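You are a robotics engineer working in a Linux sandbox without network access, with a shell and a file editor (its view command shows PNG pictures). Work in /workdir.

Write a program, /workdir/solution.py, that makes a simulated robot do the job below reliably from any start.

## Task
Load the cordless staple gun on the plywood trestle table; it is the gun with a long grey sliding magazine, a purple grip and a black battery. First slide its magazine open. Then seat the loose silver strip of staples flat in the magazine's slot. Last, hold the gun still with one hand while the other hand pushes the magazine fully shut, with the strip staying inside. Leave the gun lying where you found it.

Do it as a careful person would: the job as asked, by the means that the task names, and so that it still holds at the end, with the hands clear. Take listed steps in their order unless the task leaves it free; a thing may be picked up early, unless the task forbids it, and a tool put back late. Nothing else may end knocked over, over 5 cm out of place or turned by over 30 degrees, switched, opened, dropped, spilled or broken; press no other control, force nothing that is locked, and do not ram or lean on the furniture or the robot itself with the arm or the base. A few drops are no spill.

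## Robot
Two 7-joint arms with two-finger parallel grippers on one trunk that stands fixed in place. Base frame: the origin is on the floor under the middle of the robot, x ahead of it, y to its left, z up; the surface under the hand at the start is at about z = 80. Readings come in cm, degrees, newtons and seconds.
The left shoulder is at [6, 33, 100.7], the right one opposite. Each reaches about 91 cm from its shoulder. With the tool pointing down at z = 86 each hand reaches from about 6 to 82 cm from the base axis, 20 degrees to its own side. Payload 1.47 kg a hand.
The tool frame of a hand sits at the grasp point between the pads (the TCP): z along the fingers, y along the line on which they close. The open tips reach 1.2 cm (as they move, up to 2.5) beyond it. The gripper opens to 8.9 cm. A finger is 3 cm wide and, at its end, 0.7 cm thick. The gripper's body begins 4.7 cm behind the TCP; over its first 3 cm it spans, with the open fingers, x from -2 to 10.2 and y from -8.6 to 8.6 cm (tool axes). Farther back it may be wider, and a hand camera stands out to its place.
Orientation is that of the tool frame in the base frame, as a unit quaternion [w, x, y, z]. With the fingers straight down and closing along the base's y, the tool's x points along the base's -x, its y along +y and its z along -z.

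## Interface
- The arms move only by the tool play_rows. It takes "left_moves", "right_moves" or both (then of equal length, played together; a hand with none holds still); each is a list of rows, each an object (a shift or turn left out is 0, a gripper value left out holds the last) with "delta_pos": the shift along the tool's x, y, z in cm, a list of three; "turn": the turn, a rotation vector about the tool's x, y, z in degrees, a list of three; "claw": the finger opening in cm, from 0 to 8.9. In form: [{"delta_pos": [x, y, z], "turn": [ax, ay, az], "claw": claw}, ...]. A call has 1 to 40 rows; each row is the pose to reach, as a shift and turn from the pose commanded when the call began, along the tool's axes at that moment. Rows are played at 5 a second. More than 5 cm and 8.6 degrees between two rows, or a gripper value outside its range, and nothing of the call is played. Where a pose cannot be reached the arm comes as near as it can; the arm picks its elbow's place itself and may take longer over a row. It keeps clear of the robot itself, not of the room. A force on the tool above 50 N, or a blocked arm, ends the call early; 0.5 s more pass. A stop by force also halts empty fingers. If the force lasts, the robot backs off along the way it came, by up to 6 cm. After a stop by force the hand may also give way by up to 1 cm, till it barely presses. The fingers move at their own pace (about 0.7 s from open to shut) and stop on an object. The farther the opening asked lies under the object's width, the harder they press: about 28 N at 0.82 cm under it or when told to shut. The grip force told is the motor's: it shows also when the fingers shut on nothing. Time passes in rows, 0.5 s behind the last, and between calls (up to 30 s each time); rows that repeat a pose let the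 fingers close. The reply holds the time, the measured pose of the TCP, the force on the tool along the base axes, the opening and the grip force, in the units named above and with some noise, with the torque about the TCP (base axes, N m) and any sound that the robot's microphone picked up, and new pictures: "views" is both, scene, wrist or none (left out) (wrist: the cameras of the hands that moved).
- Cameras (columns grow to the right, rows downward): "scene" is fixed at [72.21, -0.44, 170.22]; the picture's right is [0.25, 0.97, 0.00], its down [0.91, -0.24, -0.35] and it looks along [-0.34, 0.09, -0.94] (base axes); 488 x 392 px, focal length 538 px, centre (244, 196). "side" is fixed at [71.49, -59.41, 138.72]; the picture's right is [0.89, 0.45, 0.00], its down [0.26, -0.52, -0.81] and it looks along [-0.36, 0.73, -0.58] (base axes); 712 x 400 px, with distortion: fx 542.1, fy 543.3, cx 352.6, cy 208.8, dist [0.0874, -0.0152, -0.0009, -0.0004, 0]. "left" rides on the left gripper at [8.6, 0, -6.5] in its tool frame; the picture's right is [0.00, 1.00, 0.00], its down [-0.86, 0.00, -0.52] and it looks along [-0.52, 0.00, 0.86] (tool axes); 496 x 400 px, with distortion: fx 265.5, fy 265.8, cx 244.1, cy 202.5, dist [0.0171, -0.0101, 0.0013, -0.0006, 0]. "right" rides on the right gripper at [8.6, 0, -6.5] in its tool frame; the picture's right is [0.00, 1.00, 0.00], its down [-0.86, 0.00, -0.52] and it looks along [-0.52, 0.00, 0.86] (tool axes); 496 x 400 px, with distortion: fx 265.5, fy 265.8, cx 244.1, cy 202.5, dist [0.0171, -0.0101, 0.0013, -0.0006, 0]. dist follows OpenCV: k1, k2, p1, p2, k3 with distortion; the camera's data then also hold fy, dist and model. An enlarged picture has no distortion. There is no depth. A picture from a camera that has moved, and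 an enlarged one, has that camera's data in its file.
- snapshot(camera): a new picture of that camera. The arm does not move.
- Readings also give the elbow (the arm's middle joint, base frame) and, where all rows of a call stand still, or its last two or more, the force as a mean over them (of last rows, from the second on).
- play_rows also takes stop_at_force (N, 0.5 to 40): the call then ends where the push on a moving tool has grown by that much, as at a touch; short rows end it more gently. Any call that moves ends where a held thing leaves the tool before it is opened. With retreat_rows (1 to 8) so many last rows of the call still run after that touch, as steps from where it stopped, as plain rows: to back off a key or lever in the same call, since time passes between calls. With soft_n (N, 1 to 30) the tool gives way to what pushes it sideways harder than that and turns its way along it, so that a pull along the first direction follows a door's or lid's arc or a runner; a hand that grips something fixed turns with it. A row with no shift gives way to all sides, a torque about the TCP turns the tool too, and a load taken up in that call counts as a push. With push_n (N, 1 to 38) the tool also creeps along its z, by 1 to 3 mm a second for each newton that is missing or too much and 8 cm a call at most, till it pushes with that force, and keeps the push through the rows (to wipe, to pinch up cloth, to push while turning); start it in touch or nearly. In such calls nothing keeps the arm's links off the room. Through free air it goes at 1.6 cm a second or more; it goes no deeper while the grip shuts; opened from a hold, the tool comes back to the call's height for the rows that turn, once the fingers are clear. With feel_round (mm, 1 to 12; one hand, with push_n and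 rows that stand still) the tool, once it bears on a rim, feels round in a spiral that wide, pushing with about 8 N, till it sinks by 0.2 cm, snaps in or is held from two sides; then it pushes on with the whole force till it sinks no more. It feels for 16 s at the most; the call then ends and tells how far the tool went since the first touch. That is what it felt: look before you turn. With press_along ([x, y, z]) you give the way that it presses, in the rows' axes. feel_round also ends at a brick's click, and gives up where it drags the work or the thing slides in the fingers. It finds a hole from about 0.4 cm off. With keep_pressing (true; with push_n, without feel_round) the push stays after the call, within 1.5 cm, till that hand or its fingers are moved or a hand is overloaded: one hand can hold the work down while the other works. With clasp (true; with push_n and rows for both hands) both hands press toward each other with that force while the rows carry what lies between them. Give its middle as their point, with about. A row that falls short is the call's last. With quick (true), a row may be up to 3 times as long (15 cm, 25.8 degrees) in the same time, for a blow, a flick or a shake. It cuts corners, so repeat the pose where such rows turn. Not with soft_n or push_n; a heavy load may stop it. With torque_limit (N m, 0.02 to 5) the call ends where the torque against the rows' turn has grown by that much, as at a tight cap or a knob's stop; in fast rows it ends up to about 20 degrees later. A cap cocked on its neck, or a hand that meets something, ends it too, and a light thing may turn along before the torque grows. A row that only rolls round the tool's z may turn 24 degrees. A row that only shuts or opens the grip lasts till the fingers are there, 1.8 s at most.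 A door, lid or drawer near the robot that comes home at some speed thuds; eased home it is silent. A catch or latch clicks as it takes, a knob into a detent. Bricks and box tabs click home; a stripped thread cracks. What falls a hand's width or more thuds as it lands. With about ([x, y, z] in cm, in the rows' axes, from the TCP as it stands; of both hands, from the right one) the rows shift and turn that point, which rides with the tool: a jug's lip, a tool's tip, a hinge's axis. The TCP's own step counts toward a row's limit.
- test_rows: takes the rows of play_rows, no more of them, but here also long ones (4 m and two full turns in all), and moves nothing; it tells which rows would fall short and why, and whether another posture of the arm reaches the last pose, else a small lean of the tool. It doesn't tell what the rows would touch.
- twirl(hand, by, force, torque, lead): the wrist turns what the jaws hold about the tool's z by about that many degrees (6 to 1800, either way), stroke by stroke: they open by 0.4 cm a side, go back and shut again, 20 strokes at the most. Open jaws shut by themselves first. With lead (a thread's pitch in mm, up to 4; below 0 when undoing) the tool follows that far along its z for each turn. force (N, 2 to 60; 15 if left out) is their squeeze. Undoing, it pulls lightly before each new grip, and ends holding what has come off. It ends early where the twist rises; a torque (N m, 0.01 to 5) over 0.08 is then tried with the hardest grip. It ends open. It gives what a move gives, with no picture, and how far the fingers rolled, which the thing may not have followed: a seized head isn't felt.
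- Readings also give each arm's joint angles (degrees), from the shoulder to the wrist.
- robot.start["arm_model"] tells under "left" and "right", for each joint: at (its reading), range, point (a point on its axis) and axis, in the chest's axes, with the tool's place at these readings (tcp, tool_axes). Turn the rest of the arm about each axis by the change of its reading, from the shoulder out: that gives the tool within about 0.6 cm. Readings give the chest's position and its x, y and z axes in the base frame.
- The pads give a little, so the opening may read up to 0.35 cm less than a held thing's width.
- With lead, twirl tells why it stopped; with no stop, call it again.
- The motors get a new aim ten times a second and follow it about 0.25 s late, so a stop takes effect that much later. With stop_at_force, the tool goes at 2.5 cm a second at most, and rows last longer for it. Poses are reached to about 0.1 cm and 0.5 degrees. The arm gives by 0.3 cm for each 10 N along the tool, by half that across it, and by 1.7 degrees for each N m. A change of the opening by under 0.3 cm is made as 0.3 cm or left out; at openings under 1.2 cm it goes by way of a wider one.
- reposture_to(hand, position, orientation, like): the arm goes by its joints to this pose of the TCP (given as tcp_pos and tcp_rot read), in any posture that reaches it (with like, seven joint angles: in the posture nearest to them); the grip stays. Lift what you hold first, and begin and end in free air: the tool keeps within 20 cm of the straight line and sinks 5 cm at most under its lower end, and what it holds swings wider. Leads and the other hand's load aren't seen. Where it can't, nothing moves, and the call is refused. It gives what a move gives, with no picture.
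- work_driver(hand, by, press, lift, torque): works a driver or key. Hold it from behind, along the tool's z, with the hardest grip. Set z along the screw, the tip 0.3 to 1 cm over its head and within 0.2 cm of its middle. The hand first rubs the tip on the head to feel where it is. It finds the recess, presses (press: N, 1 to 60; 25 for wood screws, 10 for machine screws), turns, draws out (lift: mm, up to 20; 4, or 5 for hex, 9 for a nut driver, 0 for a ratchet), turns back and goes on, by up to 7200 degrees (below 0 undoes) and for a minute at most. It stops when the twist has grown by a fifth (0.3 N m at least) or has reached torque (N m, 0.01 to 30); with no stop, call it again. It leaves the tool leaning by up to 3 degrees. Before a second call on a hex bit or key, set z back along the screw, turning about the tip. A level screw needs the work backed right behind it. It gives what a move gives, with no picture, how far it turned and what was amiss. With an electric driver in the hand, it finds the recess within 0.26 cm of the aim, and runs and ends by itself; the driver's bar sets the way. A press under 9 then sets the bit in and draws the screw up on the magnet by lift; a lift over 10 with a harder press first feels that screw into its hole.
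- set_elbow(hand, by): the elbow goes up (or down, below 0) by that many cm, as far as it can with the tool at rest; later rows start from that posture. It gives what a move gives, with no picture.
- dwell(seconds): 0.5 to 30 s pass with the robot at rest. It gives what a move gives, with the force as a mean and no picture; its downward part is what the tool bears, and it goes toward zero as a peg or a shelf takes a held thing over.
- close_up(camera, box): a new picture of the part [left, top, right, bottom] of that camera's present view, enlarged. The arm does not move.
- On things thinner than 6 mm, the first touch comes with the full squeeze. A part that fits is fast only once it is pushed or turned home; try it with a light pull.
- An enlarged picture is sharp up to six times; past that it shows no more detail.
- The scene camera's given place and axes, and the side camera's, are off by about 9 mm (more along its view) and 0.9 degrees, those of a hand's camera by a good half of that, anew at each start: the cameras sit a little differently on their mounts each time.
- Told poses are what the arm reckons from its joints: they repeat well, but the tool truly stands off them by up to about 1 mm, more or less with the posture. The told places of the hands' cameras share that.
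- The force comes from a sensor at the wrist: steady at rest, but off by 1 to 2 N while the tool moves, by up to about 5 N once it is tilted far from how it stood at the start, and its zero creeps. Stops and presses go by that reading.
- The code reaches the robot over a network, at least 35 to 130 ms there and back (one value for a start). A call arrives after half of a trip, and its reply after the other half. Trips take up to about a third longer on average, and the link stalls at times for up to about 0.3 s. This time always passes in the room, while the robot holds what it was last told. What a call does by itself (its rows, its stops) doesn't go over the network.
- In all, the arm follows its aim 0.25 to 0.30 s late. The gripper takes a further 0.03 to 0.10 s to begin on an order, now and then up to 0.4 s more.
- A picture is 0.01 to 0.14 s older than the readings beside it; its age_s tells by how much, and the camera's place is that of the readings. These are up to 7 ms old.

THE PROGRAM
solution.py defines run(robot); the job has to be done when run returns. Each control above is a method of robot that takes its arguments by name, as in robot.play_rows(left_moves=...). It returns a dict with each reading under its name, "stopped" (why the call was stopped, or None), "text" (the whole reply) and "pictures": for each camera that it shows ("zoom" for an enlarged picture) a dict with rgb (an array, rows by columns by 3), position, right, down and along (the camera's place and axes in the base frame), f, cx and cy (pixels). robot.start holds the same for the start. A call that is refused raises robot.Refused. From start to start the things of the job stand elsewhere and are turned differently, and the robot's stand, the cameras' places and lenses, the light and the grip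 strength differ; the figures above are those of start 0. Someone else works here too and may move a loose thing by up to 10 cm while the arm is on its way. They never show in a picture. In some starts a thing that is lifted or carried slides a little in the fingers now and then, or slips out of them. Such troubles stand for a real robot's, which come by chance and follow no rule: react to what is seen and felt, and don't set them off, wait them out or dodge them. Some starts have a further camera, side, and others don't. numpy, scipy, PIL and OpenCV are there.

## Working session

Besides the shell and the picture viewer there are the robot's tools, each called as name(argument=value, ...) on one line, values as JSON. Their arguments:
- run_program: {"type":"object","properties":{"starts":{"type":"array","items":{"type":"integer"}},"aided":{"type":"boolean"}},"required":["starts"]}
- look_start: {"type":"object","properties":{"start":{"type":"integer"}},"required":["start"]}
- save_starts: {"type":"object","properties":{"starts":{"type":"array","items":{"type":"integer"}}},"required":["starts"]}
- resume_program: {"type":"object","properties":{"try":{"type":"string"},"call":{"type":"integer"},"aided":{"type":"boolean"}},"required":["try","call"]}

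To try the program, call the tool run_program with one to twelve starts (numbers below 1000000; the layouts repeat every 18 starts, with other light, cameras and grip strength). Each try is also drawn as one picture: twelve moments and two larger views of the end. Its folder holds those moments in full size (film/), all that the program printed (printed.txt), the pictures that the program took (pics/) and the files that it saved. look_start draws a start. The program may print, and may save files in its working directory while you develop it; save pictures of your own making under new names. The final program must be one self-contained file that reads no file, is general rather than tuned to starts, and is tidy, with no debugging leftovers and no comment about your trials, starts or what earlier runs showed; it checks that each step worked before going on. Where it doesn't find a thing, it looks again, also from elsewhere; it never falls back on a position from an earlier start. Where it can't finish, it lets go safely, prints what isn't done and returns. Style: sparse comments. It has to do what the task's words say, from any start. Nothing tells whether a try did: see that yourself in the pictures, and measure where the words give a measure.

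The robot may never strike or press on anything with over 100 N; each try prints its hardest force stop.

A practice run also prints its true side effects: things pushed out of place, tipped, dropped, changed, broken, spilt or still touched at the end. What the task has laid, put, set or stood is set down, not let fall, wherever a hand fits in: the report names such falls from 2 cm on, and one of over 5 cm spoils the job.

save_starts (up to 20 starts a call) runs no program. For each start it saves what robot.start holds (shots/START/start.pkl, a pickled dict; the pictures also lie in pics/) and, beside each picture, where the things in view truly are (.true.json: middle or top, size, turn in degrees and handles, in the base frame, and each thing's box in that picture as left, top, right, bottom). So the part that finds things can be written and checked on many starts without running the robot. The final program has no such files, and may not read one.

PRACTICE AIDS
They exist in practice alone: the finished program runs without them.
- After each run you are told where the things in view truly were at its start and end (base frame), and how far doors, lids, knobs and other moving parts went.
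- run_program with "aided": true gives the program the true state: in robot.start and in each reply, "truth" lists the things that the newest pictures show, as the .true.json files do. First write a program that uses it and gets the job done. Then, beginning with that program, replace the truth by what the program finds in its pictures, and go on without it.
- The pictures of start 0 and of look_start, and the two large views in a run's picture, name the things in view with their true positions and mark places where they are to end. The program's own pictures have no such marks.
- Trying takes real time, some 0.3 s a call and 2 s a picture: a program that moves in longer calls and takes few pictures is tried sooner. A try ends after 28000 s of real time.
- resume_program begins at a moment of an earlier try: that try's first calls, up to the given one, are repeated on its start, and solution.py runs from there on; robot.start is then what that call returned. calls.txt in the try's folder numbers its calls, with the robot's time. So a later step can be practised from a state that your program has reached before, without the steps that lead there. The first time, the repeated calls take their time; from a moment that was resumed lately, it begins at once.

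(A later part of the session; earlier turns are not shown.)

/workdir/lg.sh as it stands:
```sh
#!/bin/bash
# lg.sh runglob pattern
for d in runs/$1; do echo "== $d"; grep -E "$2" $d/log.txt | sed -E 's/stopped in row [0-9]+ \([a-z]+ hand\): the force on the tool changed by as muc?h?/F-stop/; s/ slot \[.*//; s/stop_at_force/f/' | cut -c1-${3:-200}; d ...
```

```bash
cd /workdir && ./lg.sh '020*' '##|  fit|check_hold|pick_strip|feel_slot|strip_in_slot|Trace|Error|^end|2\.5\}' 150
```

```text
== runs/020_start13
  fit confirm_strip (P[61.27, 12.83, 80.3]y3p0.0, 0.84)
  fit confirm_strip (P[61.28, 12.87, 80.3]y3p0.0, 0.87)
t77.9 pick_strip P[0.21, 0.0, 2.5]y180p-12.0 T strip ([61.3, 12.8, 80.4], -177.0, 0)
  fit check_hold (P[62.72, 3.73, 82.75]y90p0.4, 0.57)
## Setback: the strip does not sit well in the fingers
  fit strip_in_slot (P[58.0, 3.74, 83.0]y83p0.0, 0.46)
  fit strip_in_slot (P[58.57, 3.53, 83.15]y90p0.0, 0.59)
t95.7 strip_in_slot None T strip ([62.8, 3.8, 80.4], -90.0, 0)
  fit confirm_strip (P[62.75, 3.83, 80.3]y91p0.0, 0.85)
  fit confirm_strip (P[62.73, 3.82, 80.3]y91p0.0, 0.86)
t116.5 pick_strip P[0.12, -0.0, 2.43]y180p-12.0 T strip ([62.6, 3.8, 80.4], -89.0, 0)
  fit check_hold (P[62.81, 3.72, 82.8]y90p0.8, 0.56)
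## Setback: the strip does not sit well in the fingers
  fit strip_in_slot (P[57.96, 3.75, 83.0]y83p0.0, 0.44)
  fit strip_in_slot (P[57.97, 3.69, 83.15]y84p0.0, 0.45)
t130.1 strip_in_slot None T strip ([62.9, 3.7, 80.4], -89.0, 0)
  fit confirm_strip (P[62.86, 3.77, 80.3]y91p0.0, 0.84)
  fit confirm_strip (P[62.86, 3.7, 80.3]y90p0.0, 0.85)
t150.6 pick_strip P[0.27, 0.0, 2.48]y180p-12.0 T strip ([62.8, 3.7, 80.4], -89.0, 0)
  fit check_hold (P[62.79, 3.64, 82.79]y90p0.3, 0.54)
## Setback: the strip does not sit well in the fingers
  fit strip_in_slot (P[57.99, 3.7, 83.0]y83p0.0, 0.45)
  fit strip_in_slot (P[58.53, 3.69, 83.15]y92p0.0, 0.61)
t164.4 strip_in_slot None T strip ([62.8, 3.7, 80.4], -90.0, 0)
  fit confirm_strip (P[62.74, 3.69, 80.3]y90p0.0, 0.86)
  fit confirm_strip (P[62.71, 3.7, 80.3]y90p0.0, 0.82)
t185.3 pick_strip P[0.23, -0.0, 2.46]y180p-12.0 T strip ([62.7, 3.7, 80.4], -90.0, 0)
  fit check_hold (P[62.79, 3.56, 82.88]y90p0.9, 0.59)
## Setback: the strip does not sit well in the fingers
  fit strip_in_slot (P[58.04, 3.65, 83.0]y84p0.0, 0.45)
  fit strip_in_slot (P[58.5, 3.96, 83.15]y92p0.0, 0.60)
t198.9 strip_in_slot None T strip ([62.9, 3.7, 80.4], -89.0, 0)
  fit confirm_strip (P[62.81, 3.66, 80.3]y91p0.0, 0.83)
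  fit confirm_strip (P[62.8, 3.72, 80.3]y90p0.0, 0.87)
t219.7 pick_strip P[0.07, 0.0, 2.53]y180p-12.0 T strip ([62.8, 3.6, 80.4], -89.0, 0)
  fit check_hold (P[62.78, 3.54, 82.7]y90p0.3, 0.55)
## Setback: the strip does not sit well in the fingers
t225.2 left {'f': 2.5} [62.89, 4.36, 82.94] F [-0.4, -0.4, 1.1] gap 1.09 F-stop [] 
  fit strip_in_slot (P[58.04, 3.68, 83.0]y84p0.0, 0.45)
  fit strip_in_slot (P[58.47, 3.98, 83.15]y92p0.0, 0.59)
t233.4 strip_in_slot None T strip ([62.8, 3.6, 80.4], -90.0, 0)
  fit confirm_strip (P[62.82, 3.63, 80.3]y90p0.0, 0.88)
  fit confirm_strip (P[62.82, 3.57, 80.3]y90p0.0, 0.85)
t255.5 pick_strip P[0.24, 0.0, 2.47]y180p-12.0 T strip ([62.8, 3.6, 80.4], -89.0, 0)
  fit check_hold (P[62.82, 3.71, 82.76]y90p0.8, 0.63)
t257.9 check_hold P[0.26, 0.0, 2.55]y180p-12.6 T strip ([62.8, 3.7, 82.8], -89.0, 0)
t263.1 left {'f': 2.5} [57.64, 3.34, 87.12] F [-0.4, -0.1, 1.2] gap 1.09 F-stop [] 
  fit strip_in_slot (P[57.63, 3.46, 83.0]y90p0.0, 0.95)
  fit strip_in_slot (P[57.73, 3.48, 83.15]y89p0.0, 0.61)
t271.3 strip_in_slot P[57.63, 3.46, 83.0]y90p0.0 T strip ([57.6, 3.5, 83.1], -90.0, 0)
t282.6 feel_slot 0.70 T strip ([57.6, 3.5, 83.1], -90.0, 0)
  fit strip_in_slot (P[57.76, -7.82, 83.0]y91p0.0, 0.96)
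  fit strip_in_slot (P[57.73, -7.85, 83.15]y94p0.0, 0.63)
t319.9 strip_in_slot P[57.76, -7.82, 83.0]y91p0.0 T strip ([57.7, -7.8, 83.1], -90.0, 0)
## The gun is loaded and shut.
end 321.7 T strip ([57.7, -7.8, 83.1], -90.0, 0)
== runs/020_start14
  fit confirm_strip (P[54.04, 25.98, 80.35]y165p0.0, 0.87)
  fit confirm_strip (P[54.01, 25.97, 80.35]y165p0.0, 0.88)
t72.2 pick_strip P[0.21, 0.0, 2.53]y180p-12.0 T strip ([54.1, 26.0, 80.4], -15.0, 0)
  fit check_hold (P[57.88, 3.58, 82.79]y90p0.0, 0.60)
t78.6 check_hold P[0.25, 0.0, 2.53]y180p-12.0 T strip ([58.0, 3.6, 82.8], -90.0, 0)
t83.5 left {'f': 2.5} [52.75, 3.24, 87.18] F [-0.3, 0.3, 0.3] gap 1.09 F-stop [] 
  fit strip_in_slot (P[52.76, 3.41, 83.05]y91p0.0, 0.97)
  fit strip_in_slot (P[52.77, 3.44, 83.2]y88p0.0, 0.68)
t91.6 strip_in_slot P[52.76, 3.41, 83.05]y91p0.0 T strip ([52.8, 3.5, 83.1], -90.0, 0)
t102.8 feel_slot 0.72 T strip ([52.8, 3.5, 83.1], -90.0, 0)
  fit strip_in_slot (P[52.88, -7.87, 83.05]y90p0.0, 0.98)
  fit strip_in_slot (P[52.9, -7.89, 83.2]y88p0.0, 0.67)
t140.6 strip_in_slot P[52.88, -7.87, 83.05]y90p0.0 T strip ([52.9, -7.8, 83.1], -90.0, 0)
## The gun is loaded and shut.
end 142.3 T strip ([52.9, -7.8, 83.1], -90.0, 0)
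== runs/020_start16
  fit confirm_strip (P[47.81, 14.15, 80.37]y15p0.0, 0.84)
  fit confirm_strip (P[47.81, 14.11, 80.37]y14p0.0, 0.77)
t72.3 pick_strip P[0.19, 0.0, 2.46]y180p-12.0 T strip ([47.9, 14.2, 80.4], -166.0, 0)
  fit check_hold (P[57.73, -1.25, 82.81]y91p-0.2, 0.50)
## Setback: the strip does not sit well in the fingers
  fit strip_in_slot (P[52.9, -1.19, 83.07]y85p0.0, 0.50)
  fit strip_in_slot (P[53.44, -1.18, 83.22]y90p0.0, 0.69)
t90.4 strip_in_slot None T strip ([57.8, -1.3, 80.4], 91.0, 0)
  fit confirm_strip (P[57.74, -1.2, 80.37]y91p0.0, 0.87)
  fit confirm_strip (P[57.76, -1.2, 80.37]y90p0.0, 0.87)
t110.7 pick_strip P[0.26, -0.0, 2.45]y180p-12.0 T strip ([57.7, -1.2, 80.4], 91.0, 0)
  fit check_hold (P[57.71, -1.18, 82.89]y91p0.1, 0.54)
## Setback: the strip does not sit well in the fingers
  fit strip_in_slot (P[53.51, -1.14, 83.07]y92p0.0, 0.61)
  fit strip_in_slot (P[53.5, -1.06, 83.22]y91p0.0, 0.74)
t124.3 strip_in_slot P[53.5, -1.06, 83.22]y91p0.0 T strip ([57.8, -1.3, 80.4], 91.0, 0)
t135.5 feel_slot 0.72 T strip ([57.8, -1.3, 80.4], 91.0, 0)
  fit strip_in_slot (P[53.04, -12.3, 83.07]y83p0.0, 0.47)
  fit strip_in_slot (P[53.58, -12.11, 83.22]y91p0.0, 0.72)
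t171.5 strip_in_slot P[53.58, -12.11, 83.22]y91p0.0 T strip ([57.8, -1.3, 80.4], 91.0, 0)
## The gun is loaded and shut.
end 173.1 T strip ([57.8, -1.3, 80.4], 91.0, 0)
== runs/020_start3
  fit confirm_strip (P[33.69, 8.12, 80.29]y105p0.0, 0.87)
  fit confirm_strip (P[33.69, 8.11, 80.29]y104p0.0, 0.86)
t75.6 pick_strip P[0.19, -0.0, 2.52]y180p-12.0 T strip ([33.7, 8.1, 80.4], 105.0, 0)
  fit check_hold (P[57.78, 3.93, 82.73]y91p-0.4, 0.58)
## Setback: the strip does not sit well in the fingers
  fit strip_in_slot (P[52.77, 3.82, 82.99]y88p0.0, 0.44)
  fit strip_in_slot (P[53.5, 3.85, 83.14]y91p0.0, 0.60)
t93.1 strip_in_slot None T strip ([57.8, 4.0, 80.4], 91.0, 0)
  fit confirm_strip (P[57.8, 4.02, 80.29]y91p0.0, 0.89)
  fit confirm_strip (P[57.81, 4.03, 80.29]y91p0.0, 0.91)
t114.2 pick_strip P[0.19, 0.0, 2.47]y180p-12.0 T strip ([57.8, 4.0, 80.4], 91.0, 0)
  fit check_hold (P[57.74, 3.81, 82.94]y91p-0.7, 0.57)
## Setback: the strip does not sit well in the fingers
t119.8 left {'f': 2.5} [57.68, 4.55, 82.79] F [0.3, 0.2, 0.6] gap 1.08 F-stop [] 
  fit strip_in_slot (P[52.94, 3.81, 82.99]y85p0.0, 0.46)
  fit strip_in_slot (P[53.47, 4.14, 83.14]y92p0.0, 0.67)
t128.2 strip_in_slot None T strip ([57.7, 3.9, 80.4], 91.0, 0)
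  fit confirm_strip (P[57.66, 3.89, 80.29]y91p0.0, 0.90)
  fit confirm_strip (P[57.65, 3.9, 80.29]y90p0.0, 0.87)
t149.3 pick_strip P[0.2, -0.0, 2.49]y180p-12.0 T strip ([57.6, 3.9, 80.4], 91.0, 0)
  fit check_hold (P[57.8, 3.85, 82.89]y91p-1.0, 0.58)
## Setback: the strip does not sit well in the fingers
t155.0 left {'f': 2.5} [57.77, 4.64, 82.84] F [0.4, -0.1, 0.6] gap 1.08 F-stop [] 
  fit strip_in_slot (P[52.99, 3.81, 82.99]y83p0.0, 0.48)
  fit strip_in_slot (P[53.47, 3.74, 83.14]y91p0.0, 0.67)
t163.5 strip_in_slot None T strip ([57.8, 3.9, 80.4], 91.0, 0)
  fit confirm_strip (P[58.12, 3.85, 80.29]y91p0.0, 0.03)
## Setback: the strip is no longer where it was
  fit strip_in_slot (P[52.98, 3.91, 82.99]y83p0.0, 0.52)
  fit strip_in_slot (P[53.48, 4.2, 83.14]y92p0.0, 0.68)
t186.2 strip_in_slot None T strip ([53.6, 8.6, 80.4], 92.0, 0)
## Setback: the strip was not found
  fit strip_in_slot (P[52.85, 3.88, 82.99]y84p0.0, 0.48)
  fit strip_in_slot (P[53.49, 3.85, 83.14]y92p0.0, 0.73)
t259.9 strip_in_slot P[53.49, 3.85, 83.14]y92p0.0 T strip ([53.6, 8.6, 80.4], 92.0, 0)
t271.2 feel_slot 0.73 T strip ([53.6, 8.6, 80.4], 92.0, 0)
  fit strip_in_slot (P[53.17, -7.99, 82.99]y84p0.0, 0.51)
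  fit strip_in_slot (P[53.14, -7.34, 83.14]y83p0.0, 0.53)
t308.6 strip_in_slot None T strip ([53.6, 8.6, 80.4], 92.0, 0)
## Setback: the strip did not stay in the slot
  fit strip_in_slot (P[53.27, -7.59, 82.99]y82p0.0, 0.51)
  fit strip_in_slot (P[53.16, -7.65, 83.14]y83p0.0, 0.54)
t313.2 strip_in_slot None T strip ([53.6, 8.6, 80.4], 92.0, 0)
  fit confirm_strip (P[53.63, 8.63, 80.29]y92p0.0, 0.88)
  fit confirm_strip (P[53.6, 8.61, 80.29]y91p0.0, 0.87)
t334.0 pick_strip P[0.23, -0.0, 2.55]y180p-12.0 T strip ([53.5, 8.6, 80.4], 92.0, 0)
## Setback: the strip slipped out of the fingers
  fit strip_in_slot (P[53.14, -7.31, 82.99]y83p0.0, 0.50)
  fit strip_in_slot (P[53.22, -7.34, 83.14]y82p0.0, 0.55)
t342.2 strip_in_slot None T strip ([54.3, 6.8, 80.4], 93.0, 0)
  fit confirm_strip (P[54.22, 6.88, 80.29]y93p0.0, 0.87)
  fit confirm_strip (P[54.21, 6.85, 80.29]y93p0.0, 0.85)
t363.2 pick_strip P[0.21, -0.0, 2.52]y180p-12.0 T strip ([54.2, 6.8, 80.4], 92.0, 0)
t368.1 left {'f': 2.5} [57.84, 4.31, 82.86] F [-0.1, 0.1, -0.1] gap 1.08 F-stop [] 
  fit confirm_strip (P[57.81, 3.49, 80.29]y91p0.0, 0.90)
  fit confirm_strip (P[57.78, 3.5, 80.29]y91p0.0, 0.90)
t425.8 pick_strip P[0.2, 0.0, 2.5]y180p-12.0 T strip ([57.8, 3.5, 80.4], 91.0, 0)
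  fit check_hold (P[57.5, 3.81, 82.85]y92p-1.1, 0.59)
## Setback: the strip does not sit well in the fingers
t431.3 left {'f': 2.5} [57.53, 4.56, 82.87] F [-0.1, 0.0, 0.0] gap 1.08 F-stop [] 
  fit strip_in_slot (P[52.7, 3.74, 82.99]y84p0.0, 0.49)
  fit strip_in_slot (P[53.26, 3.56, 83.14]y91p0.0, 0.63)
t439.7 strip_in_slot None T strip ([57.5, 3.8, 80.4], 92.0, 0)
  fit confirm_strip (P[57.5, 3.83, 80.29]y92p0.0, 0.91)
  fit confirm_strip (P[57.49, 3.82, 80.29]y92p0.0, 0.92)
t460.8 pick_strip P[0.19, -0.0, 2.45]y180p-12.0 T strip ([57.4, 3.8, 80.4], 92.0, 0)
  fit check_hold (P[57.6, 3.85, 82.84]y91p-0.7, 0.59)
## Setback: the strip does not sit well in the fingers
  fit strip_in_slot (P[52.67, 3.86, 82.99]y84p0.0, 0.49)
  fit strip_in_slot (P[53.26, 4.2, 83.14]y91p0.0, 0.67)
t474.5 strip_in_slot None T strip ([57.7, 3.9, 80.4], 92.0, 0)
  fit confirm_strip (P[57.6, 3.91, 80.29]y92p0.0, 0.91)
  fit confirm_strip (P[57.61, 3.9, 80.29]y92p0.0, 0.91)
t495.6 pick_strip P[0.21, -0.0, 2.47]y180p-12.0 T strip ([57.6, 3.9, 80.4], 92.0, 0)
  fit check_hold (P[57.6, 3.87, 82.88]y92p-0.0, 0.59)
## Setback: the strip does not sit well in the fingers
t501.1 left {'f': 2.5} [57.65, 4.64, 82.81] F [-0.4, -0.4, 0.1] gap 1.08 F-stop [] 
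  fit strip_in_slot (P[52.85, 3.73, 82.99]y83p0.0, 0.51)
  fit strip_in_slot (P[53.3, 3.68, 83.14]y91p0.0, 0.68)
t509.6 strip_in_slot None T strip ([57.7, 3.9, 80.4], 92.0, 0)
  fit confirm_strip (P[57.67, 3.95, 80.29]y92p0.0, 0.93)
  fit confirm_strip (P[57.61, 3.98, 80.29]y91p0.0, 0.88)
t531.1 pick_strip P[0.14, 0.0, 2.49]y180p-12.0 T strip ([57.6, 3.9, 80.4], 92.0, 0)
  fit check_hold (P[57.61, 3.85, 82.82]y92p-0.5, 0.58)
## Setback: the strip does not sit well in the fingers
t536.6 left {'f': 2.5} [57.62, 4.54, 82.83] F [-0.3, -0.2, 0.3] gap 1.08 F-stop [] 
  fit strip_in_slot (P[52.95, 3.19, 82.99]y82p0.0, 0.54)
  fit strip_in_slot (P[52.75, 3.86, 83.14]y84p0.0, 0.52)
t545.0 strip_in_slot None T strip ([57.6, 3.9, 80.4], 92.0, 0)
  fit confirm_strip (P[57.61, 3.85, 80.29]y92p0.0, 0.91)
  fit confirm_strip (P[57.56, 3.89, 80.29]y91p0.0, 0.88)
t566.5 pick_strip P[0.22, 0.0, 2.47]y180p-12.0 T strip ([57.6, 3.8, 80.4], 92.0, 0)
  fit check_hold (P[57.65, 3.83, 82.88]y92p-0.1, 0.60)
## Setback: the strip does not sit well in the fingers
  fit strip_in_slot (P[52.68, 3.87, 82.99]y87p0.0, 0.45)
  fit strip_in_slot (P[53.28, 3.97, 83.14]y93p0.0, 0.64)
t580.3 strip_in_slot None T strip ([57.7, 3.9, 80.4], 92.0, 0)
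  fit confirm_strip (P[57.63, 3.88, 80.29]y92p0.0, 0.91)
  fit confirm_strip (P[57.62, 3.89, 80.29]y92p0.0, 0.89)
t602.2 pick_strip P[0.2, -0.0, 2.56]y180p-12.0 T strip ([57.6, 3.9, 80.4], 92.0, 0)
  fit check_hold (P[57.59, 3.84, 82.77]y92p-0.7, 0.59)
## Setback: the strip does not sit well in the fingers
t607.7 left {'f': 2.5} [57.6, 4.68, 82.89] F [-0.3, -0.5, 0.3] gap 1.08 F-stop [] 
  fit strip_in_slot (P[52.74, 3.87, 82.99]y83p0.0, 0.49)
  fit strip_in_slot (P[52.74, 3.87, 83.14]y84p0.0, 0.50)
t616.1 strip_in_slot None T strip ([57.6, 3.9, 80.4], 92.0, 0)
  fit confirm_strip (P[57.6, 3.91, 80.29]y92p0.0, 0.90)
  fit confirm_strip (P[57.56, 3.94, 80.29]y91p0.0, 0.91)
t637.9 pick_strip P[0.19, 0.0, 2.46]y180p-12.0 T strip ([57.6, 3.9, 80.4], 92.0, 0)
  fit check_hold (P[57.56, 3.88, 82.81]y92p-0.0, 0.59)
## Setback: the strip does not sit well in the fingers
## The gun is not loaded and shut: the strip does not sit well in the fingers.
end 648.1 T strip ([57.6, 3.9, 80.4], 91.0, 0)
== runs/020_start4
  fit confirm_strip (P[52.42, 18.85, 80.31]y101p0.0, 0.64)
  fit confirm_strip (P[52.41, 18.88, 80.31]y101p0.0, 0.66)
t74.0 pick_strip P[0.14, -0.0, 2.53]y180p-12.0 T strip ([52.4, 18.8, 80.4], -80.0, 1)
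  fit check_hold (P[52.9, 3.56, 82.82]y90p0.5, 0.37)
## Setback: the strip does not sit well in the fingers
  fit strip_in_slot (P[47.99, 3.67, 83.01]y83p0.0, 0.50)
  fit strip_in_slot (P[47.99, 3.71, 83.16]y83p0.0, 0.50)
t88.8 strip_in_slot None T strip ([53.1, 3.6, 80.4], -90.0, 0)
  fit confirm_strip (P[53.1, 3.55, 80.31]y91p0.0, 0.02)
## Setback: the strip is no longer where it was
  fit strip_in_slot (P[48.02, 3.77, 83.01]y83p0.0, 0.46)
  fit strip_in_slot (P[48.58, 3.64, 83.16]y90p0.0, 0.65)
t111.3 strip_in_slot None T strip ([51.0, 8.8, 80.4], -90.0, 0)
  fit confirm_strip (P[50.92, 8.73, 80.31]y91p0.0, 0.83)
  fit confirm_strip (P[50.85, 8.75, 80.31]y90p0.0, 0.79)
t131.8 pick_strip P[3.2, 0.0, 3.2]y180p-12.0 T strip ([51.1, 8.8, 80.4], -89.0, 0)
## Setback: the strip slipped out of the fingers
  fit strip_in_slot (P[48.05, 3.83, 83.01]y83p0.0, 0.50)
  fit strip_in_slot (P[48.6, 3.88, 83.16]y91p0.0, 0.62)
t141.3 strip_in_slot None T strip ([51.8, 10.5, 80.4], -94.0, 0)
  fit confirm_strip (P[51.71, 10.47, 80.31]y87p0.0, 0.80)
  fit confirm_strip (P[51.67, 10.46, 80.31]y86p0.0, 0.83)
t162.0 pick_strip P[1.18, 0.0, 2.66]y180p-12.0 T strip ([51.8, 10.5, 80.4], -94.0, 0)
  fit check_hold (P[52.89, 3.82, 82.82]y90p0.4, 0.48)
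## Setback: the strip does not sit well in the fingers
t168.2 left {'f': 2.5} [52.92, 5.42, 82.72] F [0.1, 0.5, 0.3] gap 1.08 F-stop [] 
  fit strip_in_slot (P[47.98, 3.8, 83.01]y83p0.0, 0.50)
  fit strip_in_slot (P[48.57, 3.61, 83.16]y90p0.0, 0.63)
t176.5 strip_in_slot None T strip ([53.0, 3.8, 80.4], -89.0, 0)
  fit confirm_strip (P[52.93, 3.66, 80.31]y90p0.0, 0.84)
  fit confirm_strip (P[52.88, 3.69, 80.31]y90p0.0, 0.90)
t197.2 pick_strip P[0.14, 0.0, 2.45]y180p-12.0 T strip ([53.0, 3.8, 80.4], -90.0, 0)
  fit check_hold (P[52.88, 3.66, 82.84]y91p0.4, 0.37)
## Setback: the strip does not sit well in the fingers
t202.5 left {'f': 2.5} [52.94, 4.31, 82.88] F [-0.1, 0.1, 0.8] gap 1.08 F-stop [] 
  fit strip_in_slot (P[47.99, 3.79, 83.01]y83p0.0, 0.49)
  fit strip_in_slot (P[48.58, 3.65, 83.16]y90p0.0, 0.66)
t211.0 strip_in_slot None T strip ([53.0, 3.8, 80.4], -89.0, 0)
  fit confirm_strip (P[52.91, 3.69, 80.31]y91p0.0, 0.87)
  fit confirm_strip (P[52.89, 3.7, 80.31]y90p0.0, 0.86)
t231.9 pick_strip P[0.22, -0.0, 2.44]y180p-12.0 T strip ([52.9, 3.8, 80.4], -89.0, 0)
  fit check_hold (P[52.9, 3.7, 82.92]y91p-1.4, 0.36)
## Setback: the strip does not sit well in the fingers
t237.4 left {'f': 2.5} [52.91, 4.41, 82.68] F [0.1, 0.0, 0.3] gap 1.08 F-stop [] 
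  fit strip_in_slot (P[47.98, 3.8, 83.01]y83p0.0, 0.47)
  fit strip_in_slot (P[48.05, 3.74, 83.16]y83p0.0, 0.52)
t245.7 strip_in_slot None T strip ([53.0, 3.8, 80.4], -90.0, 0)
  fit confirm_strip (P[52.89, 3.67, 80.31]y91p0.0, 0.85)
  fit confirm_strip (P[52.87, 3.68, 80.31]y90p0.0, 0.88)
t266.0 pick_strip P[0.2, -0.0, 2.5]y180p-12.0 T strip ([52.9, 3.7, 80.4], -90.0, 0)
  fit check_hold (P[52.89, 3.63, 82.75]y90p-0.7, 0.37)
## Setback: the strip does not sit well in the fingers
t271.4 left {'f': 2.5} [52.91, 4.47, 82.74] F [-0.3, -0.1, 0.0] gap 1.08 F-stop [] 
  fit strip_in_slot (P[48.0, 3.66, 83.01]y83p0.0, 0.50)
  fit strip_in_slot (P[48.02, 3.79, 83.16]y83p0.0, 0.53)
t279.9 strip_in_slot None T strip ([53.0, 3.8, 80.4], -90.0, 0)
  fit confirm_strip (P[52.92, 3.72, 80.31]y91p0.0, 0.86)
  fit confirm_strip (P[52.85, 3.72, 80.31]y90p0.0, 0.89)
t300.4 pick_strip P[0.15, -0.0, 2.47]y180p-12.0 T strip ([53.0, 3.8, 80.4], -89.0, 0)
  fit check_hold (P[52.91, 3.71, 82.79]y91p-0.6, 0.39)
## Setback: the strip does not sit well in the fingers
  fit strip_in_slot (P[47.96, 3.75, 83.01]y83p0.0, 0.48)
  fit strip_in_slot (P[48.04, 3.73, 83.16]y82p0.0, 0.52)
t314.0 strip_in_slot None T strip ([53.0, 3.8, 80.4], -89.0, 0)
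  fit confirm_strip (P[52.87, 3.75, 80.31]y91p0.0, 0.86)
  fit confirm_strip (P[52.84, 3.75, 80.31]y90p0.0, 0.88)
t335.3 pick_strip P[0.29, 0.0, 2.43]y180p-12.0 T strip ([53.0, 3.8, 80.4], -88.0, 0)
  fit check_hold (P[52.91, 3.64, 82.96]y90p-0.3, 0.37)
## Setback: the strip does not sit well in the fingers
  fit strip_in_slot (P[48.0, 3.85, 83.01]y83p0.0, 0.48)
  fit strip_in_slot (P[48.07, 3.74, 83.16]y82p0.0, 0.52)
t349.1 strip_in_slot None T strip ([53.0, 3.7, 80.4], -89.0, 0)
  fit confirm_strip (P[52.86, 3.62, 80.31]y91p0.0, 0.86)
  fit confirm_strip (P[52.85, 3.64, 80.31]y90p0.0, 0.90)
t370.6 pick_strip P[0.27, 0.0, 2.51]y180p-12.0 T strip ([53.0, 3.7, 80.4], -89.0, 0)
  fit check_hold (P[52.9, 3.69, 82.78]y91p-0.3, 0.37)
## Setback: the strip does not sit well in the fingers
t376.0 left {'f': 2.5} [52.85, 4.43, 82.92] F [-0.2, 0.0, 0.3] gap 1.08 F-stop [] 
  fit strip_in_slot (P[48.0, 3.74, 83.01]y83p0.0, 0.49)
  fit strip_in_slot (P[48.56, 3.7, 83.16]y90p0.0, 0.63)
t384.4 strip_in_slot None T strip ([53.0, 3.7, 80.4], -89.0, 0)
  fit confirm_strip (P[52.86, 3.64, 80.31]y91p0.0, 0.89)
  fit confirm_strip (P[52.8, 3.65, 80.31]y90p0.0, 0.87)
t405.8 pick_strip P[0.23, 0.0, 2.47]y180p-12.0 T strip ([53.0, 3.7, 80.4], -90.0, 0)
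  fit check_hold (P[52.85, 3.65, 82.85]y90p-0.7, 0.37)
## Setback: the strip does not sit well in the fingers
  fit strip_in_slot (P[48.02, 3.8, 83.01]y83p0.0, 0.49)
  fit strip_in_slot (P[48.61, 3.68, 83.16]y91p0.0, 0.68)
t419.5 strip_in_slot None T strip ([52.9, 3.8, 80.4], -90.0, 0)
  fit confirm_strip (P[52.83, 3.71, 80.31]y90p0.0, 0.90)
  fit confirm_strip (P[52.77, 3.68, 80.31]y90p0.0, 0.88)
t439.9 pick_strip P[0.22, 0.0, 2.42]y180p-12.0 T strip ([52.9, 3.8, 80.4], -89.0, 0)
  fit check_hold (P[52.95, 3.77, 82.94]y91p-0.6, 0.37)
## Setback: the strip does not sit well in the fingers
  fit strip_in_slot (P[47.99, 3.65, 83.01]y83p0.0, 0.48)
  fit strip_in_slot (P[48.55, 3.69, 83.16]y91p0.0, 0.62)
t453.5 strip_in_slot None T strip ([53.0, 3.8, 80.4], -89.0, 0)
  fit confirm_strip (P[52.93, 3.74, 80.31]y91p0.0, 0.85)
  fit confirm_strip (P[52.89, 3.75, 80.31]y90p0.0, 0.87)
t474.5 pick_strip P[0.2, 0.0, 2.47]y180p-12.0 T strip ([53.0, 3.8, 80.4], -89.0, 0)
  fit check_hold (P[52.92, 3.66, 82.89]y90p-0.8, 0.37)
## Setback: the strip does not sit well in the fingers
  fit strip_in_slot (P[48.0, 3.69, 83.01]y83p0.0, 0.48)
  fit strip_in_slot (P[48.58, 3.66, 83.16]y91p0.0, 0.65)
t488.1 strip_in_slot None T strip ([53.1, 3.8, 80.4], -90.0, 0)
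  fit confirm_strip (P[52.94, 3.69, 80.31]y90p0.0, 0.86)
  fit confirm_strip (P[52.93, 3.69, 80.31]y90p0.0, 0.87)
t509.0 pick_strip P[0.24, 0.0, 2.46]y180p-12.0 T strip ([53.0, 3.8, 80.4], -90.0, 0)
  fit check_hold (P[52.81, 3.62, 82.84]y90p-1.4, 0.37)
## Setback: the strip does not sit well in the fingers
## The gun is not loaded and shut: the strip does not sit well in the fingers.
end 518.8 T strip ([52.9, 3.8, 80.4], -90.0, 0)
== runs/020_start6
  fit confirm_strip (P[29.74, 15.49, 80.32]y102p0.0, 0.87)
  fit confirm_strip (P[29.74, 15.48, 80.32]y102p0.0, 0.85)
t70.3 pick_strip P[0.27, -0.0, 2.55]y180p-12.0 T strip ([29.7, 15.6, 80.4], -77.0, 0)
  fit check_hold (P[52.83, -6.7, 82.61]y90p0.4, 0.59)
## Setback: the strip does not sit well in the fingers
  fit strip_in_slot (P[48.05, -6.61, 83.02]y83p0.0, 0.51)
  fit strip_in_slot (P[48.05, -6.55, 83.17]y83p0.0, 0.51)
t87.4 strip_in_slot None T strip ([52.9, -6.6, 80.4], -90.0, 0)
  fit confirm_strip (P[52.75, -6.75, 80.32]y90p0.0, 0.93)
  fit confirm_strip (P[52.75, -6.73, 80.32]y90p0.0, 0.94)
t107.5 pick_strip P[0.25, 0.0, 2.46]y180p-12.0 T strip ([52.8, -6.6, 80.4], -89.0, 0)
  fit check_hold (P[52.8, -6.56, 82.86]y90p-0.5, 0.58)
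## Setback: the strip does not sit well in the fingers
  fit strip_in_slot (P[48.03, -6.46, 83.02]y83p0.0, 0.48)
  fit strip_in_slot (P[48.09, -6.44, 83.17]y82p0.0, 0.51)
t120.7 strip_in_slot None T strip ([52.9, -6.4, 80.4], -90.0, 0)
  fit confirm_strip (P[52.73, -6.5, 80.32]y90p0.0, 0.94)
  fit confirm_strip (P[52.67, -6.51, 80.32]y90p0.0, 0.94)
t141.0 pick_strip P[0.19, 0.0, 2.46]y180p-12.0 T strip ([52.8, -6.4, 80.4], -90.0, 0)
  fit check_hold (P[52.73, -6.62, 82.86]y90p-0.4, 0.66)
t143.5 check_hold P[0.23, 0.0, 2.54]y180p-11.6 T strip ([52.9, -6.4, 82.9], -90.0, 0)
t148.4 left {'f': 2.5} [47.72, -7.07, 87.18] F [0.0, -0.1, 0.0] gap 1.09 F-stop [] 
  fit strip_in_slot (P[47.69, -6.76, 83.02]y90p0.0, 0.98)
  fit strip_in_slot (P[47.7, -6.76, 83.17]y87p0.0, 0.60)
t156.5 strip_in_slot P[47.69, -6.76, 83.02]y90p0.0 T strip ([47.8, -6.6, 83.1], -90.0, 0)
t167.8 feel_slot 0.72 T strip ([47.8, -6.6, 83.1], -90.0, 0)
  fit strip_in_slot (P[47.72, -18.07, 83.02]y90p0.0, 0.98)
  fit strip_in_slot (P[47.74, -18.08, 83.17]y89p0.0, 0.61)
t202.7 strip_in_slot P[47.72, -18.07, 83.02]y90p0.0 T strip ([47.8, -17.9, 83.1], -90.0, 0)
## The gun is loaded and shut.
end 204.3 T strip ([47.8, -17.9, 83.1], -90.0, 0)
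```

```bash
cd /workdir && cat > pk.py <<'EOF'
import pickle,sys,cv2,numpy as np
# pk.py out cols  run:namepattern:index[:x0,y0,x1,y1,scale] ...
ims=[]
for a in sys.argv[3:]:
    p=a.split(':'); D=[d for d in pickle.load(open(f'runs/{p[0]}/data.pkl','rb')) if d['name'].startswith(p[1])]
    im=np.ascontiguousarray(D[int(p[2])]['rgb'][...,::-1])
    if len(p)>3:
        x0,y0,x1,y1,s=map(int,p[3].split(',')); im=cv2.resize(im[y0:y1,x0:x1],None,fx=s,fy=s,interpolation=cv2.INTER_CUBIC)
    cv2.putText(im,a.split(':')[0][4:]+' '+p[2],(5,15),0,.5,(0,0,255),1); ims.append(im)
n=int(sys.argv[2]); H=max(i.shape[0] for i in ims); W=max(i.shape[1] for i in ims)
ims=[cv2.copyMakeBorder(i,0,H-i.shape[0],0,W-i.shape[1],0) for i in ims]
while len(ims)%n: ims.append(ims[0]*0)
cv2.imwrite(sys.argv[1],np.vstack([np.hstack(ims[i:i+n]) for i in range(0,len(ims),n)]))
EOF
python pk.py v1.png 3 020_start4:check_hold:0 020_start16:check_hold:0 020_start6:check_hold:0 020_start16:strip_in_slot:1 020_start6:strip_in_slot:2 020_start14:strip_in_slot:1
```

```text
(no output)
```

View /workdir/v1.png

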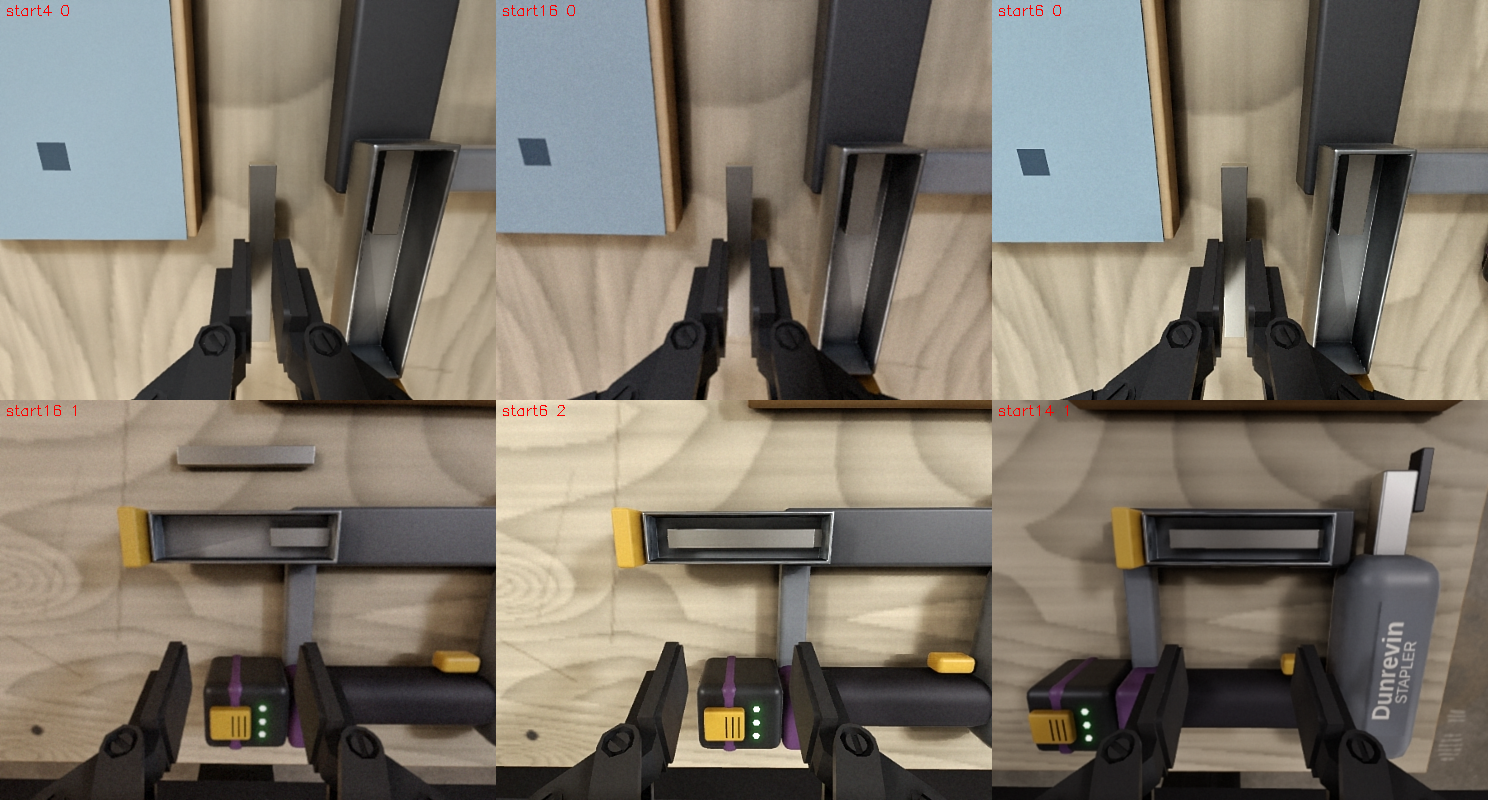

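```bash
cd /workdir && python pk.py v1.png 2 020_start6:check_hold:0:310,125,450,260,5 020_start4:check_hold:0:335,125,475,260,5 020_start16:strip_in_slot:1:210,90,350,180,5 020_start6:strip_in_slot:2:210,90,350,180,5
```

```text
(no output)
```

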